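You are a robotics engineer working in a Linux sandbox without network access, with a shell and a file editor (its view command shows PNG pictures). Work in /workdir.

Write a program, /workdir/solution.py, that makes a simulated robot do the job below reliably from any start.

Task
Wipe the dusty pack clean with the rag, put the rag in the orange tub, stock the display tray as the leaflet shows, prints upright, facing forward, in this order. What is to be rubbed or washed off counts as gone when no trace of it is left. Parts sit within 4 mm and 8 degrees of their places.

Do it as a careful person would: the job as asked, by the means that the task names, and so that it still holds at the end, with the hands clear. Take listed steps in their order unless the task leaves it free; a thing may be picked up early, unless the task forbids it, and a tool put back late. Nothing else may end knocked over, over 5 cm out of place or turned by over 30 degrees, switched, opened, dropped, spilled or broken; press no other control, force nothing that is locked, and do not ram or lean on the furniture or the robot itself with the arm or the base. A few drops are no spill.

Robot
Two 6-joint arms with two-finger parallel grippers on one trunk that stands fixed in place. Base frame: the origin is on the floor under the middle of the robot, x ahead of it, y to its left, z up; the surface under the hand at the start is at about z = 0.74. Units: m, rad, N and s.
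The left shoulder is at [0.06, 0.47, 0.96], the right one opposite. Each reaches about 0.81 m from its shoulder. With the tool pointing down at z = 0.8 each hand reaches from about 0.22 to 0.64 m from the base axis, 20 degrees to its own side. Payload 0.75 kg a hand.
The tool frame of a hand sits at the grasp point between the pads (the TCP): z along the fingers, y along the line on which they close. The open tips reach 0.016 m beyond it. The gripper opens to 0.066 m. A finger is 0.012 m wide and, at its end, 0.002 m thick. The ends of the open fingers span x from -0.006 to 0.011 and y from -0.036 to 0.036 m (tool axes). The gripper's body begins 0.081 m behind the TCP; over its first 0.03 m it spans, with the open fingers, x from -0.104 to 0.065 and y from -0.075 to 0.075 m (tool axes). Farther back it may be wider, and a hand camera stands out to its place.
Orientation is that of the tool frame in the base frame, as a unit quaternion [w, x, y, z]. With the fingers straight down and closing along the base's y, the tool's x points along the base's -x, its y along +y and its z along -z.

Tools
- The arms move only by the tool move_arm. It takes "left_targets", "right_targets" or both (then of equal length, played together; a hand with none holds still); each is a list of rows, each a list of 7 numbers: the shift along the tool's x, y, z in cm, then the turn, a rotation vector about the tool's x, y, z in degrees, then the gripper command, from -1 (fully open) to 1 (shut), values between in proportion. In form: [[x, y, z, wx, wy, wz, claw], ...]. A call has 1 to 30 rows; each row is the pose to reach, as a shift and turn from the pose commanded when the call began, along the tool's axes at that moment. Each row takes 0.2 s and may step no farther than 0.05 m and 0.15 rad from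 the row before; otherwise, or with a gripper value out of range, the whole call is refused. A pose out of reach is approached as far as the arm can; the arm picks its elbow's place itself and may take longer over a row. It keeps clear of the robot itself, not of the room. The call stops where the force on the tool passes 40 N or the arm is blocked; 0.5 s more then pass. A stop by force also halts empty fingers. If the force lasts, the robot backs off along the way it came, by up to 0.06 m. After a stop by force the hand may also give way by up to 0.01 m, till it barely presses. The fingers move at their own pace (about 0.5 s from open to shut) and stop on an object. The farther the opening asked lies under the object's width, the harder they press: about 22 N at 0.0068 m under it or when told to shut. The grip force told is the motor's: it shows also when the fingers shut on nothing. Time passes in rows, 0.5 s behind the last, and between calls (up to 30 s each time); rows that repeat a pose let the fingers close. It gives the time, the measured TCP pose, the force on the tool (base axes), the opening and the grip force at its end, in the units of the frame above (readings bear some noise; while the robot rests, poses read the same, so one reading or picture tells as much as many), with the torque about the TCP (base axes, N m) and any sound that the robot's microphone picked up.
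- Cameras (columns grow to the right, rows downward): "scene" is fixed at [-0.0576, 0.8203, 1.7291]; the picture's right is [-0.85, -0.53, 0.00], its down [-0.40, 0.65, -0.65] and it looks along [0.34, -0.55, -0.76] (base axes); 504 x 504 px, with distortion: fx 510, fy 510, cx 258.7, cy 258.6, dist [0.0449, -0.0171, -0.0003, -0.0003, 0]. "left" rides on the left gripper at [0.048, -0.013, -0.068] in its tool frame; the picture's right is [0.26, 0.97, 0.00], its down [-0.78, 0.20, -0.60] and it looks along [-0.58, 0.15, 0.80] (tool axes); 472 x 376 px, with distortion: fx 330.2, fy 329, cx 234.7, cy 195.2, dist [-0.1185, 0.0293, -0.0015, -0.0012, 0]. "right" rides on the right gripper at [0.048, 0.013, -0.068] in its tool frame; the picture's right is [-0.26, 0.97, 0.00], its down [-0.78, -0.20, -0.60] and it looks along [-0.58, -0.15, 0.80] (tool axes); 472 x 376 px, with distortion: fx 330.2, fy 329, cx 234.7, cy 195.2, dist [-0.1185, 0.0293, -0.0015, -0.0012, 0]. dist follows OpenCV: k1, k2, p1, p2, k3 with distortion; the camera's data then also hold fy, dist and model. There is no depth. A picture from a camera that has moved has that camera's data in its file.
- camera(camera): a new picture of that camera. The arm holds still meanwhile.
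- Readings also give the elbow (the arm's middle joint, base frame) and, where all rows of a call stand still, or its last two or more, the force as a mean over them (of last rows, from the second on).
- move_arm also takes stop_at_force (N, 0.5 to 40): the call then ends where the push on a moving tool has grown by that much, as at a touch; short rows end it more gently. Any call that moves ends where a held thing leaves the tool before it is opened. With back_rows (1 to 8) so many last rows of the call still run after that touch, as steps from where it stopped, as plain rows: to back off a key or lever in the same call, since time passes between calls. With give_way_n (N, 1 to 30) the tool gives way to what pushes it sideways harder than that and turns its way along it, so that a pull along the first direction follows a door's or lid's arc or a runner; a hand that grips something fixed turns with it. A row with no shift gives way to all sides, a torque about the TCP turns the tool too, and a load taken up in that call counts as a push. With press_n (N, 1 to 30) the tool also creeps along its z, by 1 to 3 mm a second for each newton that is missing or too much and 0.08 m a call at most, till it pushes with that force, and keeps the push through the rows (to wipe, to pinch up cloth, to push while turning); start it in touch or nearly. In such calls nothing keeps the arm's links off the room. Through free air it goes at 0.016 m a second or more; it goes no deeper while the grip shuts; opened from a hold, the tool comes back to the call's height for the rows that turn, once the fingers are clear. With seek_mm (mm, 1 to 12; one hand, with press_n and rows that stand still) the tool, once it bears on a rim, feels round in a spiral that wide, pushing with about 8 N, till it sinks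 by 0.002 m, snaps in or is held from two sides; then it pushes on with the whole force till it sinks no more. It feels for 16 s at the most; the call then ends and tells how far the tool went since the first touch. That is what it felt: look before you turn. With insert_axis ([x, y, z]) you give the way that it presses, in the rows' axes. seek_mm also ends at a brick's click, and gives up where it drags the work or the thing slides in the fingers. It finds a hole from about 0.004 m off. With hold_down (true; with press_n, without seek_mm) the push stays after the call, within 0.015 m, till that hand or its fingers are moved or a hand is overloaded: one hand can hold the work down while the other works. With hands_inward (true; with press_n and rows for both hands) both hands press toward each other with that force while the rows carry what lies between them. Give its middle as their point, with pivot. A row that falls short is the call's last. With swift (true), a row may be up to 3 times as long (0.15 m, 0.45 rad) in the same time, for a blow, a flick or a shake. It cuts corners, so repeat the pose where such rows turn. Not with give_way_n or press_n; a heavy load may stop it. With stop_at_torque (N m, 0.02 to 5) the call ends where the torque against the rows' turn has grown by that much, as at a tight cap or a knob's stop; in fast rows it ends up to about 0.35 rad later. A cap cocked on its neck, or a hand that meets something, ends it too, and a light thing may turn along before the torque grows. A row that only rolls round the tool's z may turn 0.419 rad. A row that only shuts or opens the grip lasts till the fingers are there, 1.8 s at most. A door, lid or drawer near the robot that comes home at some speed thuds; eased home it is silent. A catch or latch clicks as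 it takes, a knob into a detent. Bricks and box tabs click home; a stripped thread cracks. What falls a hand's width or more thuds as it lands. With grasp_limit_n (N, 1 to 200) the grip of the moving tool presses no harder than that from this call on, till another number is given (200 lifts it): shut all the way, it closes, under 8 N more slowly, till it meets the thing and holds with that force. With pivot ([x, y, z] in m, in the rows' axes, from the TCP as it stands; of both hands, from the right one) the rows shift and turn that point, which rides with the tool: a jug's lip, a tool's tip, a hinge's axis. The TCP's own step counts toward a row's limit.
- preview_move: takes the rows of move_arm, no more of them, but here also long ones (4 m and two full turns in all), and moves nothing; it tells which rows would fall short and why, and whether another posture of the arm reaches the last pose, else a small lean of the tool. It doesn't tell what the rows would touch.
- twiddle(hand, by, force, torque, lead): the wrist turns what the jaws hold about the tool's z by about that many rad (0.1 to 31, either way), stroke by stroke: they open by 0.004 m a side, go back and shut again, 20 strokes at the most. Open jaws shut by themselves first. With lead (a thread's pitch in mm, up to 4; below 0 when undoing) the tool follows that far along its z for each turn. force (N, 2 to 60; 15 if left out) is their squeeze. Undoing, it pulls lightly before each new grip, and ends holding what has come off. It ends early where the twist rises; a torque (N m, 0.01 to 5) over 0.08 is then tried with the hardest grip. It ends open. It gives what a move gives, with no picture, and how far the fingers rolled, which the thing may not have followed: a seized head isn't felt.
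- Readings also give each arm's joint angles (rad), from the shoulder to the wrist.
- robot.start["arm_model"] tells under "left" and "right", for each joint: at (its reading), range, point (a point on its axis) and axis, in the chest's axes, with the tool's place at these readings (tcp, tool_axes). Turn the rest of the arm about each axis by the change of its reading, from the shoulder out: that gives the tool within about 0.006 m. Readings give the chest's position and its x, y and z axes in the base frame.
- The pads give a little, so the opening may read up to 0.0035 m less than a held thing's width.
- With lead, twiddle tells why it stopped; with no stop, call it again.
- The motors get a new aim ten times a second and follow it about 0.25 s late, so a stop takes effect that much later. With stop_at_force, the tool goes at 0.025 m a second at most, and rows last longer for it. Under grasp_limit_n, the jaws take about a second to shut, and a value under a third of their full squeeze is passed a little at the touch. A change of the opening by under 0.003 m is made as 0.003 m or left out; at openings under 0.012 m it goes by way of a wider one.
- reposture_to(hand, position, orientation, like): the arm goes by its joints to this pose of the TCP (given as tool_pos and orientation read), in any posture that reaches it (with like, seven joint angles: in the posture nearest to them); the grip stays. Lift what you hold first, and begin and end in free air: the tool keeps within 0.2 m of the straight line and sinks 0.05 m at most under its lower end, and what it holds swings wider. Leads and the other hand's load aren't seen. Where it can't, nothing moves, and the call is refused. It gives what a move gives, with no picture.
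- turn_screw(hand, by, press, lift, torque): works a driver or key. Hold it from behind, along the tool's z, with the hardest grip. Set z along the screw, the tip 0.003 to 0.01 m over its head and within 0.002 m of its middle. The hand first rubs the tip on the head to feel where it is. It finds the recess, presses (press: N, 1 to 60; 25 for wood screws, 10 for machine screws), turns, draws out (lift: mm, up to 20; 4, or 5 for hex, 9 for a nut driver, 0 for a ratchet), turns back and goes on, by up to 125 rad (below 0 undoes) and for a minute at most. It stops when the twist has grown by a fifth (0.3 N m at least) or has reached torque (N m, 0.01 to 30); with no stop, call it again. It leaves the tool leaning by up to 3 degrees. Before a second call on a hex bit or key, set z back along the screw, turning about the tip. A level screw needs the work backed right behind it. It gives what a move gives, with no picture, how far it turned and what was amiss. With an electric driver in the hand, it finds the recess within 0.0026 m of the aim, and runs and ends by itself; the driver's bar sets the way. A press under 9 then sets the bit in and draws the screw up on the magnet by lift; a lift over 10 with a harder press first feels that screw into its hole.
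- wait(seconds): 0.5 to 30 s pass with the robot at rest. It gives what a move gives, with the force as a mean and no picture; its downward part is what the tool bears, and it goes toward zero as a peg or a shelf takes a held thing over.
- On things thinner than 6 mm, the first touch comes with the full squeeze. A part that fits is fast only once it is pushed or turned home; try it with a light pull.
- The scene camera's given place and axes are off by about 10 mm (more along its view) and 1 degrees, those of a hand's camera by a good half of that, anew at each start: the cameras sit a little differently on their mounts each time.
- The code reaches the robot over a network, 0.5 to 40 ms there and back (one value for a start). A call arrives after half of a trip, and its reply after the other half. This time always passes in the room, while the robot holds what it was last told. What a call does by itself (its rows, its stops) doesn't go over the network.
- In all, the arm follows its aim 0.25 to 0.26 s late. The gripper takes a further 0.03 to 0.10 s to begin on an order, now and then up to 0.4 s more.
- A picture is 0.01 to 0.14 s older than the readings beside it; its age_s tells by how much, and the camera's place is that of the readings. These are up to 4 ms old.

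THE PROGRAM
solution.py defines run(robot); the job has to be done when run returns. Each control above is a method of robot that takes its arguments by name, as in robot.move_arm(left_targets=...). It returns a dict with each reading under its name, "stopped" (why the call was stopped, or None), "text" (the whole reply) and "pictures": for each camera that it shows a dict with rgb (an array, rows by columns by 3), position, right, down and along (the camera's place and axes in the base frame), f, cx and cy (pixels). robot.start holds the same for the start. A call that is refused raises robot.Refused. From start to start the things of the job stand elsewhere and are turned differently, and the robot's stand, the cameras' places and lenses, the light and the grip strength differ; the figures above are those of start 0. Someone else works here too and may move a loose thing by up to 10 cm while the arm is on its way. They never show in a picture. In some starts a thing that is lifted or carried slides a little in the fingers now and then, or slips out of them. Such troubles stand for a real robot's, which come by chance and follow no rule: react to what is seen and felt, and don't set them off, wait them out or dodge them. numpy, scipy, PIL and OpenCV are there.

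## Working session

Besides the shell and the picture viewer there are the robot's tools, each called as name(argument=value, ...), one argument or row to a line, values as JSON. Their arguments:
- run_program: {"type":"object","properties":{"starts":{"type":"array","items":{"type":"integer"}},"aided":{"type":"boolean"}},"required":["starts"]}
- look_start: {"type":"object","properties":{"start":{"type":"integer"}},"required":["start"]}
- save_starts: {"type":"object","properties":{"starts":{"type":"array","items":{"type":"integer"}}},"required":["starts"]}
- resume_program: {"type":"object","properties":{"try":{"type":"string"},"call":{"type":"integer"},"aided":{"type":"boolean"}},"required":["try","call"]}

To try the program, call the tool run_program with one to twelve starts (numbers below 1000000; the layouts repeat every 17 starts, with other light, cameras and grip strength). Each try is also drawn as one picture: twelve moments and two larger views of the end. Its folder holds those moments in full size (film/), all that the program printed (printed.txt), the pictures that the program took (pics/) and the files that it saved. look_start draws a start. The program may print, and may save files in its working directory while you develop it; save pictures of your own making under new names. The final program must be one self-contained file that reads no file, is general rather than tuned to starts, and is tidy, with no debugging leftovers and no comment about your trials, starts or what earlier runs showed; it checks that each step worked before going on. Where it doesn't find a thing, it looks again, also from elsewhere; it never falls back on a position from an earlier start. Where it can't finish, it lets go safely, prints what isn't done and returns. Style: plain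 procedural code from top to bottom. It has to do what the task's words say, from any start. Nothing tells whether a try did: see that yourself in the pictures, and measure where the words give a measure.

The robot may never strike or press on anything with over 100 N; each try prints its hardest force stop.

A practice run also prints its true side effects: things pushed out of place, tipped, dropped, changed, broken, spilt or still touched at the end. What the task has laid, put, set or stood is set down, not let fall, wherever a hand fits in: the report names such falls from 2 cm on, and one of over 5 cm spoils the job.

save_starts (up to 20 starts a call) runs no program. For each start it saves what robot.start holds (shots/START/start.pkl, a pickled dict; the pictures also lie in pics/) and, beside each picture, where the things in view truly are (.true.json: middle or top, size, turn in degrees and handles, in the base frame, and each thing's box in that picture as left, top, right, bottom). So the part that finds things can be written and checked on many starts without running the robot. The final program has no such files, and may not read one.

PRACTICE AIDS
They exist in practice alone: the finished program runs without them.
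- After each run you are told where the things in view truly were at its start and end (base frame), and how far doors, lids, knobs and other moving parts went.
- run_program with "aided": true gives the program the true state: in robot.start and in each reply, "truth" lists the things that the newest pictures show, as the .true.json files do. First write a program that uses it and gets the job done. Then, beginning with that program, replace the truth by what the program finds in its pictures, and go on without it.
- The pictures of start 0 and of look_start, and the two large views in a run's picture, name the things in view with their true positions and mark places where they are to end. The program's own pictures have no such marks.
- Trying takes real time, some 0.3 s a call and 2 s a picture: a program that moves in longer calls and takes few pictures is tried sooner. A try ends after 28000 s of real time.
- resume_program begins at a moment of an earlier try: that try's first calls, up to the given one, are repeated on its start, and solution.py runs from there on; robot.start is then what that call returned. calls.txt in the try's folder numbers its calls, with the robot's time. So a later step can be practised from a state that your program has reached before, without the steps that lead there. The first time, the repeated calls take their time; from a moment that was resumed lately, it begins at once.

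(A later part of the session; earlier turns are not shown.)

run_program(
  starts=[7004,7007,7009,7011,7012,7013,7015,7017,7019,7020],
)

```text
start 7004: the program ran to its end; ended at 1080 s after 543 calls; force stops 0; side effects: none; picture: runs/037_start7004/film.png
truly, at the start (base frame, m): rag middle [0.282, 0.112, 0.752], its own corners [[0.368, 0.166, 0.747], [0.309, 0.109, 0.743], [0.225, 0.022, 0.743], [0.238, 0.169, 0.743]], 50% lying open; dusty pack middle [0.465, 0.125, 0.804], turned -88.0 degrees; tub top [0.311, 0.27, 0.744], turned -92.0 degrees; display tray middle [0.436, -0.084, 0.767], turned -83.0 degrees; purple rack middle [0.474, -0.574, 0.767], turned -155.0 degrees; new sweet cracker pack middle [0.497, 0.227, 0.804], turned -88.0 degrees; new sweet cracker pack middle [0.533, 0.228, 0.804], turned -88.0 degrees; new sweet cracker pack middle [0.573, 0.13, 0.804], turned -88.0 degrees; purple price ticket middle [0.318, -0.274, 0.785], turned -104.0 degrees; blue rack middle [0.49, -0.313, 0.767], turned -105.0 degrees; new salted cracker pack middle [0.461, 0.225, 0.804], turned -88.0 degrees; new salted cracker pack middle [0.501, 0.127, 0.804], turned -88.0 degrees; new salted cracker pack middle [0.537, 0.128, 0.804], turned -88.0 degrees; new salted cracker pack middle [0.569, 0.23, 0.804], turned -88.0 degrees; blue price ticket middle [0.299, -0.352, 0.785], turned -104.0 degrees; red sign middle [0.274, -0.459, 0.83], turned -104.0 degrees
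truly, at the end (base frame, m): rag middle [0.323, 0.279, 0.76], its own corners [[0.348, 0.216, 0.747], [0.324, 0.262, 0.748], [0.236, 0.262, 0.747], [0.328, 0.342, 0.746]], 44% lying open; dusty pack middle [0.493, -0.022, 0.807], turned -83.0 degrees; tub top [0.311, 0.27, 0.744], turned -92.0 degrees; display tray middle [0.436, -0.082, 0.767], turned -84.0 degrees; purple rack middle [0.43, -0.029, 0.77], turned -83.0 degrees; new sweet cracker pack middle [0.457, -0.025, 0.807], turned -83.0 degrees; new sweet cracker pack middle [0.421, -0.029, 0.807], turned -83.0 degrees; new sweet cracker pack middle [0.385, -0.034, 0.807], turned -83.0 degrees; purple price ticket middle [0.318, -0.042, 0.805], turned -84.0 degrees; blue rack middle [0.442, -0.133, 0.77], turned -84.0 degrees; new salted cracker pack middle [0.397, -0.137, 0.807], turned -84.0 degrees; new salted cracker pack middle [0.504, -0.126, 0.807], turned -84.0 degrees; new salted cracker pack middle [0.469, -0.129, 0.807], turned -84.0 degrees; new salted cracker pack middle [0.433, -0.133, 0.807], turned -84.0 degrees; blue price ticket middle [0.33, -0.146, 0.805], turned -84.0 degrees; red sign middle [0.547, -0.069, 0.85], turned -83.0 degrees
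The job is done.

start 7007: the program ran to its end; ended at 1168 s after 602 calls; force stops 0; side effects: none; picture: runs/037_start7007/film.png
truly, at the start (base frame, m): rag middle [0.282, 0.062, 0.752], its own corners [[0.368, 0.116, 0.747], [0.309, 0.059, 0.743], [0.225, -0.028, 0.743], [0.238, 0.119, 0.743]], 50% lying open; dusty pack middle [0.474, 0.066, 0.804], turned -89.0 degrees; tub top [0.321, 0.222, 0.744], turned -91.0 degrees; display tray middle [0.428, -0.122, 0.767], turned -90.0 degrees; purple rack middle [0.589, -0.563, 0.767], turned 102.0 degrees; new sweet cracker pack middle [0.508, 0.167, 0.804], turned -89.0 degrees; new sweet cracker pack middle [0.544, 0.168, 0.804], turned -89.0 degrees; new sweet cracker pack middle [0.582, 0.068, 0.804], turned -89.0 degrees; purple price ticket middle [0.247, -0.337, 0.785], turned -80.0 degrees; blue rack middle [0.463, -0.368, 0.767], turned 134.0 degrees; new salted cracker pack middle [0.472, 0.166, 0.804], turned -89.0 degrees; new salted cracker pack middle [0.51, 0.067, 0.804], turned -89.0 degrees; new salted cracker pack middle [0.546, 0.068, 0.804], turned -89.0 degrees; new salted cracker pack middle [0.58, 0.168, 0.804], turned -89.0 degrees; blue price ticket middle [0.26, -0.416, 0.785], turned -80.0 degrees; red sign middle [0.281, -0.524, 0.83], turned -80.0 degrees
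truly, at the end (base frame, m): rag middle [0.343, 0.242, 0.76], its own corners [[0.369, 0.179, 0.747], [0.369, 0.228, 0.752], [0.247, 0.247, 0.747], [0.347, 0.295, 0.746]], 41% lying open; dusty pack middle [0.493, -0.071, 0.807], turned -91.0 degrees; display tray middle [0.427, -0.123, 0.767], turned -91.0 degrees; purple rack middle [0.43, -0.069, 0.77], turned -91.0 degrees; new sweet cracker pack middle [0.457, -0.07, 0.807], turned -91.0 degrees; new sweet cracker pack middle [0.421, -0.071, 0.807], turned -91.0 degrees; new sweet cracker pack middle [0.385, -0.069, 0.807], turned -91.0 degrees; purple price ticket middle [0.316, -0.068, 0.805], turned -91.0 degrees; blue rack middle [0.427, -0.175, 0.77], turned -91.0 degrees; new salted cracker pack middle [0.382, -0.174, 0.807], turned -91.0 degrees; new salted cracker pack middle [0.49, -0.174, 0.807], turned -91.0 degrees; new salted cracker pack middle [0.454, -0.175, 0.807], turned -91.0 degrees; new salted cracker pack middle [0.418, -0.175, 0.807], turned -91.0 degrees; blue price ticket middle [0.313, -0.173, 0.805], turned -91.0 degrees; red sign middle [0.539, -0.124, 0.85], turned -91.0 degrees; ticket block middle [0.262, -0.436, 0.757], turned -80.0 degrees
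wipe: Trouble: the rag is nowhere to be seen
The job is done.

start 7009: the program ran to its end; ended at 1250 s after 631 calls; force stops 0; side effects: none; picture: runs/037_start7009/film.png
truly, at the start (base frame, m): rag middle [0.382, 0.212, 0.752], its own corners [[0.468, 0.266, 0.747], [0.409, 0.209, 0.743], [0.325, 0.122, 0.743], [0.338, 0.269, 0.743]], 50% lying open; dusty pack middle [0.551, 0.223, 0.804], turned -90.0 degrees; tub top [0.402, 0.399, 0.744], turned -99.0 degrees; display tray middle [0.517, 0.011, 0.767], turned -82.0 degrees; purple rack middle [0.593, -0.416, 0.767], turned 168.0 degrees; new sweet cracker pack middle [0.588, 0.322, 0.804], turned -90.0 degrees; new sweet cracker pack middle [0.624, 0.322, 0.804], turned -90.0 degrees; new sweet cracker pack middle [0.659, 0.222, 0.804], turned -90.0 degrees; purple price ticket middle [0.354, -0.227, 0.785], turned -78.0 degrees; blue rack middle [0.604, -0.222, 0.767], turned -98.0 degrees; new salted cracker pack middle [0.552, 0.323, 0.804], turned -90.0 degrees; new salted cracker pack middle [0.587, 0.222, 0.804], turned -90.0 degrees; new salted cracker pack middle [0.623, 0.222, 0.804], turned -90.0 degrees; new salted cracker pack middle [0.66, 0.322, 0.804], turned -90.0 degrees; blue price ticket middle [0.371, -0.305, 0.785], turned -78.0 degrees; red sign middle [0.397, -0.412, 0.83], turned -78.0 degrees
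truly, at the end (base frame, m): rag middle [0.394, 0.413, 0.76], its own corners [[0.432, 0.355, 0.747], [0.404, 0.4, 0.747], [0.327, 0.399, 0.747], [0.391, 0.476, 0.746]], 41% lying open; dusty pack middle [0.578, 0.063, 0.807], turned -85.0 degrees; tub top [0.402, 0.399, 0.744], turned -99.0 degrees; display tray middle [0.519, 0.006, 0.767], turned -85.0 degrees; purple rack middle [0.515, 0.058, 0.77], turned -85.0 degrees; new sweet cracker pack middle [0.542, 0.06, 0.807], turned -85.0 degrees; new sweet cracker pack middle [0.506, 0.057, 0.807], turned -85.0 degrees; new sweet cracker pack middle [0.47, 0.055, 0.807], turned -85.0 degrees; purple price ticket middle [0.403, 0.048, 0.805], turned -85.0 degrees; blue rack middle [0.523, -0.045, 0.77], turned -85.0 degrees; new salted cracker pack middle [0.478, -0.049, 0.807], turned -85.0 degrees; new salted cracker pack middle [0.585, -0.04, 0.807], turned -85.0 degrees; new salted cracker pack middle [0.55, -0.043, 0.807], turned -85.0 degrees; new salted cracker pack middle [0.514, -0.046, 0.807], turned -85.0 degrees; blue price ticket middle [0.412, -0.056, 0.805], turned -86.0 degrees; red sign middle [0.63, 0.015, 0.85], turned -86.0 degrees
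The job is done.

start 7011: the program ran to its end; ended at 1246 s after 641 calls; force stops 0; side effects: none; picture: runs/037_start7011/film.png
truly, at the start (base frame, m): rag middle [0.382, 0.112, 0.752], its own corners [[0.468, 0.166, 0.747], [0.409, 0.109, 0.743], [0.325, 0.022, 0.743], [0.338, 0.169, 0.743]], 50% lying open; dusty pack middle [0.562, 0.153, 0.804], turned -96.0 degrees; tub top [0.409, 0.274, 0.744], turned -90.0 degrees; display tray middle [0.47, -0.111, 0.767], turned -90.0 degrees; purple rack middle [0.628, -0.508, 0.767], turned -103.0 degrees; new sweet cracker pack middle [0.608, 0.249, 0.804], turned -96.0 degrees; new sweet cracker pack middle [0.644, 0.245, 0.804], turned -96.0 degrees; new sweet cracker pack middle [0.669, 0.142, 0.804], turned -96.0 degrees; purple price ticket middle [0.397, -0.286, 0.785], turned -90.0 degrees; blue rack middle [0.553, -0.356, 0.767], turned -100.0 degrees; new salted cracker pack middle [0.572, 0.253, 0.804], turned -96.0 degrees; new salted cracker pack middle [0.598, 0.149, 0.804], turned -96.0 degrees; new salted cracker pack middle [0.634, 0.146, 0.804], turned -96.0 degrees; new salted cracker pack middle [0.68, 0.242, 0.804], turned -96.0 degrees; blue price ticket middle [0.397, -0.366, 0.785], turned -90.0 degrees; red sign middle [0.399, -0.476, 0.83], turned -90.0 degrees
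truly, at the end (base frame, m): rag middle [0.423, 0.283, 0.76], its own corners [[0.458, 0.217, 0.747], [0.431, 0.264, 0.753], [0.335, 0.269, 0.747], [0.424, 0.347, 0.747]], 44% lying open; dusty pack middle [0.535, -0.058, 0.807], turned -90.0 degrees; tub top [0.409, 0.274, 0.744], turned -90.0 degrees; display tray middle [0.471, -0.11, 0.767], turned -90.0 degrees; purple rack middle [0.472, -0.057, 0.77], turned -90.0 degrees; new sweet cracker pack middle [0.499, -0.056, 0.807], turned -90.0 degrees; new sweet cracker pack middle [0.463, -0.056, 0.807], turned -90.0 degrees; new sweet cracker pack middle [0.427, -0.055, 0.807], turned -90.0 degrees; purple price ticket middle [0.359, -0.058, 0.805], turned -90.0 degrees; blue rack middle [0.473, -0.162, 0.77], turned -90.0 degrees; new salted cracker pack middle [0.427, -0.161, 0.807], turned -90.0 degrees; new salted cracker pack middle [0.535, -0.161, 0.807], turned -90.0 degrees; new salted cracker pack middle [0.499, -0.161, 0.807], turned -90.0 degrees; new salted cracker pack middle [0.463, -0.162, 0.807], turned -90.0 degrees; blue price ticket middle [0.358, -0.162, 0.805], turned -91.0 degrees; red sign middle [0.583, -0.11, 0.85], turned -90.0 degrees
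set_rack: Dropped: right
The job is done.

start 7012: the program ran to its end; ended at 1142 s after 594 calls; force stops 0; side effects: none; picture: runs/037_start7012/film.png
truly, at the start (base frame, m): rag middle [0.332, 0.112, 0.752], its own corners [[0.418, 0.166, 0.747], [0.359, 0.109, 0.743], [0.275, 0.022, 0.743], [0.288, 0.169, 0.743]], 50% lying open; dusty pack middle [0.52, 0.105, 0.804], turned -86.0 degrees; tub top [0.354, 0.311, 0.744], turned -100.0 degrees; display tray middle [0.503, -0.098, 0.767], turned -98.0 degrees; purple rack middle [0.566, -0.537, 0.767], turned -49.0 degrees; new sweet cracker pack middle [0.549, 0.208, 0.804], turned -86.0 degrees; new sweet cracker pack middle [0.585, 0.21, 0.804], turned -86.0 degrees; new sweet cracker pack middle [0.628, 0.113, 0.804], turned -86.0 degrees; purple price ticket middle [0.347, -0.325, 0.785], turned -103.0 degrees; blue rack middle [0.555, -0.351, 0.767], turned -87.0 degrees; new salted cracker pack middle [0.513, 0.205, 0.804], turned -86.0 degrees; new salted cracker pack middle [0.556, 0.108, 0.804], turned -86.0 degrees; new salted cracker pack middle [0.592, 0.11, 0.804], turned -86.0 degrees; new salted cracker pack middle [0.621, 0.213, 0.804], turned -86.0 degrees; blue price ticket middle [0.329, -0.403, 0.785], turned -103.0 degrees; red sign middle [0.306, -0.511, 0.83], turned -103.0 degrees
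truly, at the end (base frame, m): rag middle [0.342, 0.323, 0.761], its own corners [[0.382, 0.26, 0.747], [0.352, 0.305, 0.749], [0.316, 0.293, 0.748], [0.36, 0.384, 0.746]], 42% lying open; dusty pack middle [0.575, -0.052, 0.807], turned -97.0 degrees; tub top [0.354, 0.311, 0.744], turned -100.0 degrees; display tray middle [0.503, -0.096, 0.767], turned -97.0 degrees; purple rack middle [0.512, -0.045, 0.77], turned -97.0 degrees; new sweet cracker pack middle [0.539, -0.047, 0.807], turned -97.0 degrees; new sweet cracker pack middle [0.503, -0.042, 0.807], turned -97.0 degrees; new sweet cracker pack middle [0.467, -0.038, 0.807], turned -97.0 degrees; purple price ticket middle [0.399, -0.03, 0.805], turned -98.0 degrees; blue rack middle [0.495, -0.147, 0.77], turned -97.0 degrees; new salted cracker pack middle [0.45, -0.141, 0.807], turned -97.0 degrees; new salted cracker pack middle [0.557, -0.155, 0.807], turned -97.0 degrees; new salted cracker pack middle [0.522, -0.149, 0.807], turned -97.0 degrees; new salted cracker pack middle [0.486, -0.145, 0.807], turned -97.0 degrees; blue price ticket middle [0.384, -0.133, 0.805], turned -98.0 degrees; red sign middle [0.614, -0.111, 0.85], turned -97.0 degrees
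The job is done.

start 7013: the program ran to its end; ended at 1217 s after 596 calls; force stops 0; side effects: none; picture: runs/037_start7013/film.png
truly, at the start (base frame, m): rag middle [0.282, 0.062, 0.752], its own corners [[0.368, 0.116, 0.747], [0.309, 0.059, 0.743], [0.225, -0.028, 0.743], [0.238, 0.119, 0.743]], 50% lying open; dusty pack middle [0.469, 0.073, 0.804], turned -90.0 degrees; tub top [0.295, 0.272, 0.744], turned -95.0 degrees; display tray middle [0.359, -0.154, 0.767], turned -179.0 degrees; purple rack middle [0.476, -0.597, 0.767], turned 52.0 degrees; new sweet cracker pack middle [0.505, 0.173, 0.804], turned -90.0 degrees; new sweet cracker pack middle [0.541, 0.173, 0.804], turned -90.0 degrees; new sweet cracker pack middle [0.577, 0.072, 0.804], turned -90.0 degrees; purple price ticket middle [0.25, -0.342, 0.785], turned -84.0 degrees; blue rack middle [0.467, -0.422, 0.767], turned 84.0 degrees; new salted cracker pack middle [0.469, 0.173, 0.804], turned -90.0 degrees; new salted cracker pack middle [0.505, 0.073, 0.804], turned -90.0 degrees; new salted cracker pack middle [0.541, 0.073, 0.804], turned -90.0 degrees; new salted cracker pack middle [0.577, 0.172, 0.804], turned -90.0 degrees; blue price ticket middle [0.259, -0.421, 0.785], turned -84.0 degrees; red sign middle [0.272, -0.531, 0.83], turned -84.0 degrees
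truly, at the end (base frame, m): rag middle [0.286, 0.283, 0.76], its own corners [[0.338, 0.227, 0.747], [0.295, 0.268, 0.747], [0.22, 0.261, 0.747], [0.285, 0.348, 0.746]], 43% lying open; dusty pack middle [0.412, -0.218, 0.807], turned -179.0 degrees; display tray middle [0.359, -0.154, 0.767], turned -179.0 degrees; purple rack middle [0.411, -0.155, 0.77], turned -179.0 degrees; new sweet cracker pack middle [0.411, -0.182, 0.807], turned -179.0 degrees; new sweet cracker pack middle [0.41, -0.146, 0.807], turned -179.0 degrees; new sweet cracker pack middle [0.41, -0.11, 0.807], turned -179.0 degrees; purple price ticket middle [0.409, -0.04, 0.805], turned -179.0 degrees; blue rack middle [0.307, -0.157, 0.77], turned -179.0 degrees; new salted cracker pack middle [0.305, -0.112, 0.807], turned -179.0 degrees; new salted cracker pack middle [0.307, -0.22, 0.807], turned -179.0 degrees; new salted cracker pack middle [0.306, -0.184, 0.807], turned -179.0 degrees; new salted cracker pack middle [0.305, -0.148, 0.807], turned -179.0 degrees; blue price ticket middle [0.305, -0.043, 0.805], turned -179.0 degrees; red sign middle [0.361, -0.266, 0.85], turned -179.0 degrees; ticket block middle [0.258, -0.442, 0.757], turned -84.0 degrees
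The job is done.

start 7015: the program ran to its end; ended at 1209 s after 614 calls; force stops 0; side effects: none; picture: runs/037_start7015/film.png
truly, at the start (base frame, m): rag middle [0.382, 0.212, 0.752], its own corners [[0.468, 0.266, 0.747], [0.409, 0.209, 0.743], [0.325, 0.122, 0.743], [0.338, 0.269, 0.743]], 50% lying open; dusty pack middle [0.565, 0.222, 0.804], turned -85.0 degrees; tub top [0.414, 0.431, 0.744], turned -93.0 degrees; display tray middle [0.56, -0.012, 0.767], turned -90.0 degrees; purple rack middle [0.637, -0.413, 0.767], turned -27.0 degrees; new sweet cracker pack middle [0.593, 0.324, 0.804], turned -85.0 degrees; new sweet cracker pack middle [0.629, 0.327, 0.804], turned -85.0 degrees; new sweet cracker pack middle [0.673, 0.231, 0.804], turned -85.0 degrees; purple price ticket middle [0.38, -0.226, 0.785], turned -80.0 degrees; blue rack middle [0.659, -0.233, 0.767], turned -102.0 degrees; new salted cracker pack middle [0.557, 0.321, 0.804], turned -85.0 degrees; new salted cracker pack middle [0.601, 0.225, 0.804], turned -85.0 degrees; new salted cracker pack middle [0.637, 0.228, 0.804], turned -85.0 degrees; new salted cracker pack middle [0.665, 0.33, 0.804], turned -85.0 degrees; blue price ticket middle [0.394, -0.304, 0.785], turned -80.0 degrees; red sign middle [0.415, -0.412, 0.83], turned -80.0 degrees
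truly, at the end (base frame, m): rag middle [0.426, 0.45, 0.76], its own corners [[0.449, 0.386, 0.747], [0.426, 0.432, 0.746], [0.341, 0.447, 0.747], [0.43, 0.504, 0.746]], 42% lying open; dusty pack middle [0.601, 0.017, 0.807], turned -126.0 degrees; tub top [0.414, 0.431, 0.744], turned -93.0 degrees; display tray middle [0.519, 0.01, 0.767], turned -125.0 degrees; purple rack middle [0.55, 0.053, 0.77], turned -126.0 degrees; new sweet cracker pack middle [0.572, 0.037, 0.807], turned -126.0 degrees; new sweet cracker pack middle [0.543, 0.06, 0.807], turned -126.0 degrees; new sweet cracker pack middle [0.513, 0.079, 0.807], turned -126.0 degrees; purple price ticket middle [0.38, -0.225, 0.785], turned -80.0 degrees; blue rack middle [0.489, -0.031, 0.77], turned -125.0 degrees; new salted cracker pack middle [0.453, -0.004, 0.807], turned -125.0 degrees; new salted cracker pack middle [0.541, -0.067, 0.807], turned -125.0 degrees; new salted cracker pack middle [0.512, -0.045, 0.807], turned -125.0 degrees; new salted cracker pack middle [0.482, -0.025, 0.807], turned -125.0 degrees; blue price ticket middle [0.394, -0.304, 0.785], turned -80.0 degrees; red sign middle [0.61, -0.054, 0.85], turned -126.0 degrees
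put_back: Trouble: the right hand has no way to hold the tray
put_back: Trouble: the right hand has no way to hold the tray
put_back: Trouble: the right hand has no way to hold the tray
put_back: Trouble: the right hand has no way to hold the tray
plug_card: Trouble: the right hand has no way to hold the purple ticket
plug_card: Trouble: the right hand has no way to hold the purple ticket
plug_card: Trouble: the right hand has no way to hold the purple ticket
plug_card: Trouble: the right hand has no way to hold the purple ticket
Not done: put the tray back, plug in the purple ticket, plug in the blue ticket

start 7017: the program ran to its end; ended at 1199 s after 628 calls; force stops 0; side effects: none; picture: runs/037_start7017/film.png
truly, at the start (base frame, m): rag middle [0.332, 0.112, 0.752], its own corners [[0.418, 0.166, 0.747], [0.359, 0.109, 0.743], [0.275, 0.022, 0.743], [0.288, 0.169, 0.743]], 50% lying open; dusty pack middle [0.513, 0.148, 0.804], turned -93.0 degrees; tub top [0.35, 0.269, 0.744], turned -89.0 degrees; display tray middle [0.439, -0.092, 0.767], turned -90.0 degrees; purple rack middle [0.606, -0.473, 0.767], turned 118.0 degrees; new sweet cracker pack middle [0.555, 0.246, 0.804], turned -93.0 degrees; new sweet cracker pack middle [0.591, 0.244, 0.804], turned -93.0 degrees; new sweet cracker pack middle [0.621, 0.142, 0.804], turned -93.0 degrees; purple price ticket middle [0.337, -0.298, 0.785], turned -76.0 degrees; blue rack middle [0.55, -0.295, 0.767], turned -95.0 degrees; new salted cracker pack middle [0.519, 0.248, 0.804], turned -93.0 degrees; new salted cracker pack middle [0.549, 0.146, 0.804], turned -93.0 degrees; new salted cracker pack middle [0.585, 0.144, 0.804], turned -93.0 degrees; new salted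 cracker pack middle [0.627, 0.242, 0.804], turned -93.0 degrees; blue price ticket middle [0.357, -0.376, 0.785], turned -76.0 degrees; red sign middle [0.387, -0.482, 0.83], turned -76.0 degrees
truly, at the end (base frame, m): rag middle [0.364, 0.286, 0.76], its own corners [[0.4, 0.22, 0.747], [0.364, 0.266, 0.747], [0.276, 0.284, 0.747], [0.367, 0.343, 0.747]], 43% lying open; dusty pack middle [0.504, -0.04, 0.807], turned -91.0 degrees; display tray middle [0.439, -0.092, 0.767], turned -91.0 degrees; purple rack middle [0.441, -0.039, 0.77], turned -91.0 degrees; new sweet cracker pack middle [0.468, -0.039, 0.807], turned -91.0 degrees; new sweet cracker pack middle [0.432, -0.037, 0.807], turned -91.0 degrees; new sweet cracker pack middle [0.396, -0.037, 0.807], turned -91.0 degrees; purple price ticket middle [0.328, -0.038, 0.805], turned -90.0 degrees; blue rack middle [0.44, -0.144, 0.77], turned -90.0 degrees; new salted cracker pack middle [0.395, -0.143, 0.807], turned -90.0 degrees; new salted cracker pack middle [0.503, -0.143, 0.807], turned -90.0 degrees; new salted cracker pack middle [0.467, -0.143, 0.807], turned -90.0 degrees; new salted cracker pack middle [0.431, -0.144, 0.807], turned -90.0 degrees; blue price ticket middle [0.327, -0.143, 0.805], turned -91.0 degrees; red sign middle [0.552, -0.093, 0.85], turned -91.0 degrees; ticket block middle [0.36, -0.395, 0.757], turned -76.0 degrees
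set_rack: Moved: purple rack
The job is done.

start 7019: the program ran to its end; ended at 1275 s after 649 calls; force stops 0; side effects: none; picture: runs/037_start7019/film.png
truly, at the start (base frame, m): rag middle [0.382, 0.062, 0.752], its own corners [[0.468, 0.116, 0.747], [0.409, 0.059, 0.743], [0.325, -0.028, 0.743], [0.338, 0.119, 0.743]], 50% lying open; dusty pack middle [0.559, 0.105, 0.804], turned -91.0 degrees; tub top [0.407, 0.267, 0.744], turned -86.0 degrees; display tray middle [0.56, -0.18, 0.767], turned -91.0 degrees; purple rack middle [0.68, -0.495, 0.767], turned 95.0 degrees; new sweet cracker pack middle [0.596, 0.204, 0.804], turned -91.0 degrees; new sweet cracker pack middle [0.632, 0.204, 0.804], turned -91.0 degrees; new sweet cracker pack middle [0.667, 0.104, 0.804], turned -91.0 degrees; purple price ticket middle [0.357, -0.372, 0.785], turned -70.0 degrees; blue rack middle [0.572, -0.37, 0.767], turned -90.0 degrees; new salted cracker pack middle [0.56, 0.205, 0.804], turned -91.0 degrees; new salted cracker pack middle [0.595, 0.104, 0.804], turned -91.0 degrees; new salted cracker pack middle [0.631, 0.104, 0.804], turned -91.0 degrees; new salted cracker pack middle [0.668, 0.204, 0.804], turned -91.0 degrees; blue price ticket middle [0.384, -0.447, 0.785], turned -70.0 degrees; red sign middle [0.423, -0.55, 0.83], turned -70.0 degrees
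truly, at the end (base frame, m): rag middle [0.423, 0.287, 0.761], its own corners [[0.459, 0.225, 0.747], [0.424, 0.268, 0.748], [0.333, 0.272, 0.747], [0.41, 0.342, 0.747]], 41% lying open; dusty pack middle [0.62, -0.13, 0.807], turned -109.0 degrees; tub top [0.407, 0.267, 0.744], turned -86.0 degrees; display tray middle [0.541, -0.16, 0.767], turned -109.0 degrees; purple rack middle [0.56, -0.11, 0.77], turned -109.0 degrees; new sweet cracker pack middle [0.586, -0.119, 0.807], turned -109.0 degrees; new sweet cracker pack middle [0.552, -0.106, 0.807], turned -109.0 degrees; new sweet cracker pack middle [0.518, -0.095, 0.807], turned -109.0 degrees; purple price ticket middle [0.453, -0.073, 0.805], turned -109.0 degrees; blue rack middle [0.524, -0.209, 0.77], turned -109.0 degrees; new salted cracker pack middle [0.482, -0.194, 0.807], turned -109.0 degrees; new salted cracker pack middle [0.584, -0.229, 0.807], turned -109.0 degrees; new salted cracker pack middle [0.55, -0.217, 0.807], turned -109.0 degrees; new salted cracker pack middle [0.516, -0.206, 0.807], turned -109.0 degrees; blue price ticket middle [0.419, -0.172, 0.805], turned -109.0 degrees; red sign middle [0.647, -0.196, 0.85], turned -110.0 degrees
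set_rack: Moved: purple rack
The job is done.

start 7020: the program ran to its end; ended at 1248 s after 650 calls; force stops 0; side effects: none; picture: runs/037_start7020/film.png
truly, at the start (base frame, m): rag middle [0.382, 0.212, 0.752], its own corners [[0.468, 0.266, 0.747], [0.409, 0.209, 0.743], [0.325, 0.122, 0.743], [0.338, 0.269, 0.743]], 50% lying open; dusty pack middle [0.571, 0.188, 0.804], turned -86.0 degrees; tub top [0.398, 0.392, 0.744], turned -86.0 degrees; display tray middle [0.522, 0.0, 0.767], turned -90.0 degrees; purple rack middle [0.698, -0.391, 0.767], turned 166.0 degrees; new sweet cracker pack middle [0.6, 0.29, 0.804], turned -86.0 degrees; new sweet cracker pack middle [0.636, 0.292, 0.804], turned -86.0 degrees; new sweet cracker pack middle [0.679, 0.195, 0.804], turned -86.0 degrees; purple price ticket middle [0.394, -0.197, 0.785], turned -100.0 degrees; blue rack middle [0.597, -0.204, 0.767], turned -76.0 degrees; new salted cracker pack middle [0.564, 0.287, 0.804], turned -86.0 degrees; new salted cracker pack middle [0.607, 0.19, 0.804], turned -86.0 degrees; new salted cracker pack middle [0.643, 0.193, 0.804], turned -86.0 degrees; new salted cracker pack middle [0.672, 0.295, 0.804], turned -86.0 degrees; blue price ticket middle [0.38, -0.276, 0.785], turned -100.0 degrees; red sign middle [0.362, -0.384, 0.83], turned -100.0 degrees
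truly, at the end (base frame, m): rag middle [0.408, 0.404, 0.76], its own corners [[0.443, 0.343, 0.747], [0.411, 0.387, 0.747], [0.325, 0.378, 0.747], [0.405, 0.454, 0.747]], 44% lying open; dusty pack middle [0.585, 0.046, 0.807], turned -92.0 degrees; display tray middle [0.521, -0.004, 0.767], turned -92.0 degrees; purple rack middle [0.523, 0.049, 0.77], turned -92.0 degrees; new sweet cracker pack middle [0.55, 0.047, 0.807], turned -92.0 degrees; new sweet cracker pack middle [0.514, 0.05, 0.807], turned -92.0 degrees; new sweet cracker pack middle [0.478, 0.051, 0.807], turned -92.0 degrees; purple price ticket middle [0.411, 0.052, 0.805], turned -92.0 degrees; blue rack middle [0.519, -0.056, 0.77], turned -92.0 degrees; new salted cracker pack middle [0.474, -0.054, 0.807], turned -92.0 degrees; new salted cracker pack middle [0.582, -0.058, 0.807], turned -92.0 degrees; new salted cracker pack middle [0.546, -0.057, 0.807], turned -92.0 degrees; new salted cracker pack middle [0.51, -0.055, 0.807], turned -92.0 degrees; blue price ticket middle [0.408, -0.051, 0.805], turned -93.0 degrees; red sign middle [0.636, -0.008, 0.85], turned -92.0 degrees; orange tub middle [0.398, 0.392, 0.76], turned -86.0 degrees
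The job is done.
```

View /workdir/runs/037_start7015/film.png

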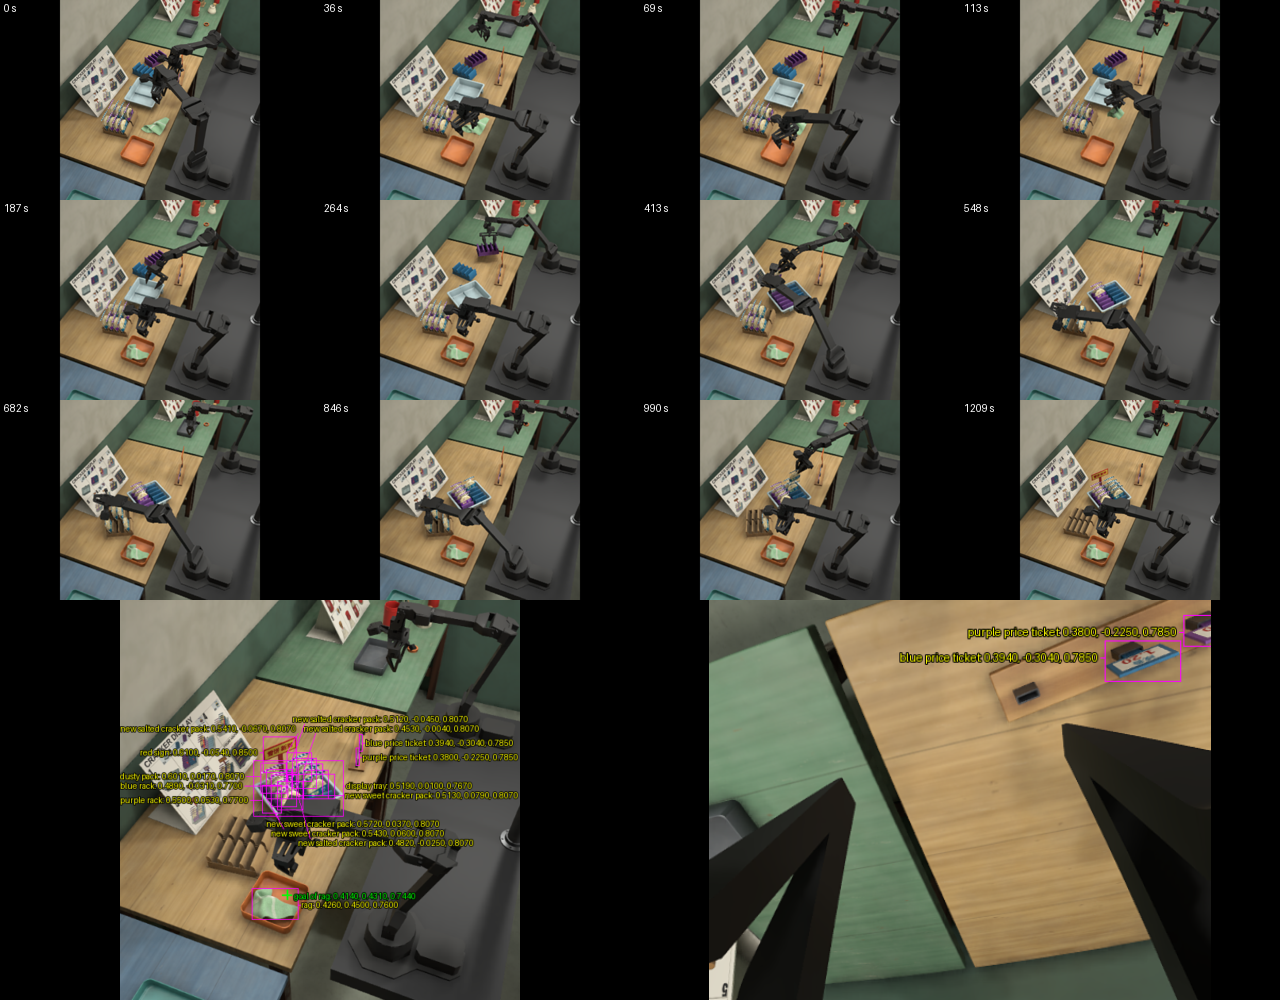

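```bash
cd /workdir; cat src/s8_stock.py
```

```text
# ---------------------------------------------------------------- racks

def lane(colour):
    return where("tray") @ shift(LANES[colour], 0, TRAY_FLOOR)


def sits(name, seat, distance, degrees):
    d = nudge_of(inv(seat) @ where(name))
    return bool((abs(d) < spread_of(distance, degrees)).all())


def watch_tray(name):
    """Fit the thing in the right hand and the tray under it; gives whether the thing was seen."""
    unsettle(name, "right", 0.0004, 0.8)
    view = snap("left")
    confirm(view, "tray")
    return len(outline(view, name)[0]) >= 30 and refit(view, name, pinch_point(name, "right"))


def rests(name, parent, seat, spread, cameras):
    """Whether the pictures bear out that a thing just let go rests in its seat."""
    enter(name, parent, inv(where(parent)) @ seat, spread)
    fits = []
    for camera in cameras:
        view = snap(camera)
        confirm(view, "tray")
        fits.append(agreement(view, [name]))
    note("rests", name, str(fits), show(inv(seat) @ where(name)))
    return sum(count * (share - 0.5) for count, share in fits) > 0


def rack_way(M):
    return [M, shift(z=0.075) @ M]


def pick_rack(name, onward):
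    G = choose("right", name, rack_grasps(), rack_way(where(name)) + rack_way(onward), 0.064)
    travel("right", rack_way(where(name))[1] @ G, 0.064)
    confirm(snap("right"), name)
    if not 0.044 < close_on("right", name, G, 20, shift(z=0.022) @ G, "right") < 0.057:
        raise Trouble(f"the {name} is not in the fingers")
    seize(name, "right", G, 2.5)
    glide("right", rack_way(where("right"))[1:])
    refit(snap("right"), name, pinch_point(name, "right"))


def serves(name, *places):
    """Whether one grasp on a rack serves at all these places."""
    return any(True for _ in ranked("right", rack_grasps(), sum(map(rack_way, places), []), 0.064, [name]))


def turn_rack(name, goal):
    """Set a rack down on a free spot nearby, turned so that it can be carried to the goal from there."""
    here, around = where(name), obstacles("right", [name], False)[0]
    spots = [(abs(turned) / 900 + np.hypot(x - here[0, 3], y - here[1, 3]), on_table(x, y, yaw_of(here) + turned * DEG))
             for x, y, turned in np.mgrid[0.36:0.6:0.04, -0.64:-0.2:0.04, -150:181:30].reshape(3, -1).T]
    for _, M in sorted(spots, key=lambda spot: spot[0]):
        if gap_round(name, M, around) > 0.02 and serves(name, M, goal) and serves(name, here, M):
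            pick_rack(name, M)
            travel("right", tool_for(name, "right", rack_way(M)[1]))
            glide("right", [tool_for(name, "right", M @ shift(z=-0.002))], 0.03)
            let_go(name, "right", None, 0.064, 0.08)
            put(name, *M[:2, 3], yaw_of(M), flat(0.004, 3))
            note("rack turned", show(inv(here) @ M))
            return check(name)
    raise Trouble(f"there is no spot to turn the {name}")


def set_rack(colour):
    name = colour + " rack"
    if S.things[name].parent != "right":
        check(name)
        if sits(name, lane(colour), 0.003, 3):
            return hand_to(name, "tray", np.zeros(6))
        if not serves(name, where(name), lane(colour)):
            turn_rack(name, lane(colour))
        pick_rack(name, lane(colour))
    travel("right", tool_for(name, "right", rack_way(lane(colour))[1]))
    unsettle(name, "right", 0.001, 2)
    confirm(inspect(name, "right", face("left", lane(colour), (0, 0, 0.07))), "tray")
    for height in (0.06, 0.022, 0.004):
        watch_tray(name)
        bring(name, "right", lane(colour) @ shift(z=height), (0, 0, 0))
    glide("right", [tool_for(name, "right", lane(colour) @ shift(z=-0.003))], 0.03)
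    watch_tray(name)
    note("rack down", show(inv(lane(colour)) @ where(name)))
    if not sits(name, lane(colour), 0.004, 4):
        glide("right", rack_way(where("right"))[1:])
        raise Trouble(f"the {name} does not go down")
    let_go(name, "right", "tray", 0.064, 0.08)
    if not (rests(name, "tray", lane(colour), flat(0.0012, 0.7), SIDE) and sits(name, lane(colour), 0.003, 3)):
        raise Lost(name)
    park("left")


# ---------------------------------------------------------------- packs

def sort_packs():
    """The packs for each rack, by the colour of the stripes on their seals.

    They are taken front first, but the one nearest to the left hand stays to the last."""
    purple = dict.fromkeys(PACKS, 0.0)
    for turned in (0, 25):
        view = look("left", "carton", turned)
        confirm(view, "carton")
        for name in PACKS:
            stripes = np.array([part.mean(0) for part in S.things[name].form.sought])
            uv = pixels(view, apply(where(name, view.camera), stripes))[None]
            purple[name] += (2 * sample(view.colours["purple"], uv) - sample(view.colours["print"], uv)).mean()
    note("purple", str({k[-1]: round(float(v), 2) for k, v in purple.items()}))
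    by_colour = sorted(PACKS, key=purple.get)
    S.packs = {}
    for colour, names in (("purple", by_colour[4:]), ("blue", by_colour[:4])):
        S.packs[colour] = sorted(names, key=lambda name: (name == PACKS[0], PACKS.index(name) % 4))
        S.paint.update(dict.fromkeys(names, pack_paint(INK[colour])))


def draw_carton_near(name):
    """Bring the packs within the left hand's reach, once it needs to be and the fins to pull by are free."""
    tools = {other: inv(where("carton")) @ upright(other) @ CLEAR_OF_FINS @ grasp((-0.016, 0, 0.032), -55, 12)
             for other in members("carton")}
    if len(tools) > 1 and PACKS[1] not in tools and stretch("left", where("carton"), [tools[name]]) > REACH:
        bring_within_reach("carton", list(tools.values()))


def pick_pack(name):
    """Draw a pack out of its slot in the carton with the left hand."""
    way, around = pack_way(where(name)), obstacles("left", [name], False)
    grasps = [(cost, G) for cost, G in pack_grasps("left") if burden("left", [way[0] @ G]) < np.inf]
    grasps = [(cost + 400 * max(0.006 - room("left", [way[0] @ G], PACK_GAP, around), 0), G) for cost, G in grasps]
    G = choose("left", name, grasps, way + [MEETING], PACK_GAP, PACKS)
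    travel("left", where(name) @ shift(z=0.05) @ G, PACK_GAP)
    if not watch_carton(name, "right"):
        raise Moved("carton")
    close_on("left", name, G, PACK_FORCE, shift(z=0.036) @ G, "right")
    note("pack gripped", name, show(G))
    if not holds_well(name, "left", G):
        raise Lost(name)
    way = pack_way(where(name))
    seize(name, "left", G, (3, 2, 3))
    glide("left", [tool_for(name, "left", M) for M in way[1:]], 0.05)


def insert_pack(name, rack, k):
    def seat(M=np.eye(4)):
        """The slot, drawn half way toward the middle of the tray's lane."""
        return where(rack) @ slot(k, (LANES[rack.split()[0]] - where(rack, "tray")[0, 3]) / 2) @ M

    foot = (0, 0, -0.06)
    travel("right", tool_for(name, "right", seat(CLEAR_OF_PACKS)))
    unsettle(name, "right", 0.001, 3)
    confirm(inspect(name, "right", face("left", where(name), foot)), "tray")
    confirm(snap("right"), "tray")
    glide("right", [tool_for(name, "right", seat(CLEAR_OF_FINS))])
    for _ in range(3):
        bring(name, "right", seat(shift(z=0.04)), foot)
        watch_tray(name)
        if abs(apply(inv(seat()) @ where(name), foot)[0]) < 0.0013 and sits(name, seat(shift(z=0.04)), 0.005, (5, 2.5, 5)):
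            break
    glide("right", [tool_for(name, "right", seat())], 0.03)
    if sits(name, seat(), (0.004, 0.007, 0.015), (10, 5, 8)):
        settle("right", tool_for(name, "right", seat()), apply(where(name, "right"), foot), 0.004, 2)
    watch_tray(name)
    note("pack down", show(inv(seat()) @ where(name)))
    if not sits(name, seat(), (0.004, 0.007, 0.01), (10, 5, 8)):
        glide("right", [seat(CLEAR_OF_FINS) @ inv(seat()) @ where("right")])
        raise Trouble(f"{name} does not go down")
    let_go(name, "right", rack, PACK_GAP, 0.06)
    if not rests(name, rack, seat(rx(-1.5 * DEG)), spread_of((0.0015, 0.0007, 0.0007), (1, 0.5, 0.7)), ["left"]):
        raise Lost(name)
    park("left")


def stock_pack(colour, turn_no):
    """Stock a rack with its next pack, from the rear slot to the front one."""
    name, rack, k = S.packs[colour][turn_no], colour + " rack", 3 - turn_no
    if S.things[name].parent is None and sits(name, where(rack) @ slot(k), (0.0035, 0.005, 0.0035), 6):
        return hand_to(name, rack, np.zeros(6))
    if S.things[name].parent is None and (abs(where(name, "carton")[:2, 3]) < (0.1, 0.085)).all():
        hand_to(name, "carton", np.zeros(6))
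    if S.things[name].parent == "carton":
        park("right")
        draw_carton_near(name)
        if name not in S.tumbled and any(sits(name, seat, 0.007, 9) for seat in seats_for(name)[:8]):
            pick_pack(name)
    fetch(name, pack_grasps("right"), pack_way(where(rack) @ slot(k)))
    insert_pack(name, rack, k)


# ---------------------------------------------------------------- sign and tickets

def socket(name):
    return where("tray") @ shift(*np.array(SOCKETS[name]) / 1000, 0.0345)


def card_way(M):
    return [M, M @ shift(z=0.04)]


def pick_card(name):
    check("block")
    G = choose("right", name, card_grasps(name), card_way(where(name)) + card_way(socket(name)), 0.025)
    travel("right", card_way(where(name))[1] @ G, 0.025)
    close_on("right", name, G, 200, shift(z=0.022) @ G, None if name == "sign" else "right")
    if not holds_well(name, "right", G):
        raise Lost(name)
    seize(name, "right", G, (1, 1.5, 1))
    glide("right", [tool_for(name, "right", card_way(where(name))[1])], 0.04)


def plug_card(name):
    """Hold a card's stem just over its socket and try it gently, allowing for each miss, until it goes in."""
    if S.things[name].parent is None and sits(name, socket(name), 0.003, 6):
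        return hand_to(name, "tray", np.zeros(6))
    if S.things[name].parent is None and sits(name, where("block") @ holder(name), 0.003, 6):
        enter_in_block(name)
    if S.things[name].parent == "block":
        pick_card(name)
    fetch(name, card_grasps(name), card_way(socket(name)))
    if name != "sign":
        S.things[name].form = label_shape()
    travel("right", tool_for(name, "right", card_way(socket(name))[1]))
    views = face("left", socket(name), (0, 0, 0.06 if name == "sign" else 0.03))
    confirm(inspect(name, "right", views), "tray")
    confirm(snap("right"), "tray")
    bring(name, "right", socket(name) @ shift(z=0.027), (0, 0, 0), 0.03)
    confirm(inspect(name, "right", views), "tray")
    lead = np.zeros(2)
    for misses in range(5):
        bring(name, "right", socket(name) @ shift(z=0.0225), (0, 0, 0), 0.03, 0.0006, 5)
        note("at mouth", show(inv(socket(name)) @ where(name)))
        glide("right", [tool_for(name, "right", socket(name) @ shift(*lead, 0.013))], 0.02)
        miss = (inv(socket(name)) @ where(name))[:3, 3]
        note("tried", show(inv(socket(name)) @ where(name)))
        if miss[2] < 0.0172:
            glide("right", [tool_for(name, "right", socket(name) @ shift(z=-0.003))], 0.02)
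            break
        lead = np.clip(lead - 0.6 * miss[:2], -0.003, 0.003)
        glide("right", [tool_for(name, "right", socket(name) @ shift(z=0.026))], 0.03)
        if not watch_tray(name) or misses:
            confirm(inspect(name, "right", views), "tray")
    watch_tray(name)
    note("card down", show(inv(socket(name)) @ where(name)), str(S.reply["right_force"]))
    if not sits(name, socket(name), (0.004, 0.004, 0.004), 6):
        glide("right", [tool_for(name, "right", card_way(socket(name))[1])], 0.04)
        unsettle(name, "right", 0.001, 2)
        raise Trouble(f"the {name} does not go in")
    let_go(name, "right", "tray", 0.025, 0.04)
    if not rests(name, "tray", socket(name), spread_of(0.0007, (2.5, 1.5, 2)), ["left"]):
        raise Lost(name)
    park("left")


def draw_tray_near():
    """Bring the far end of the tray within the right hand's reach."""
    for hand in SIDE:
        park(hand)
    bring_within_reach("tray", [
        shift(LANES["purple"]) @ slot(3) @ CLEAR_OF_FINS @ grasp((0.016, 0, 0.032), 45, 8),
        shift(0, 0.1123, 0.075) @ grasp((0.03, 0, 0.132), 60)])
```

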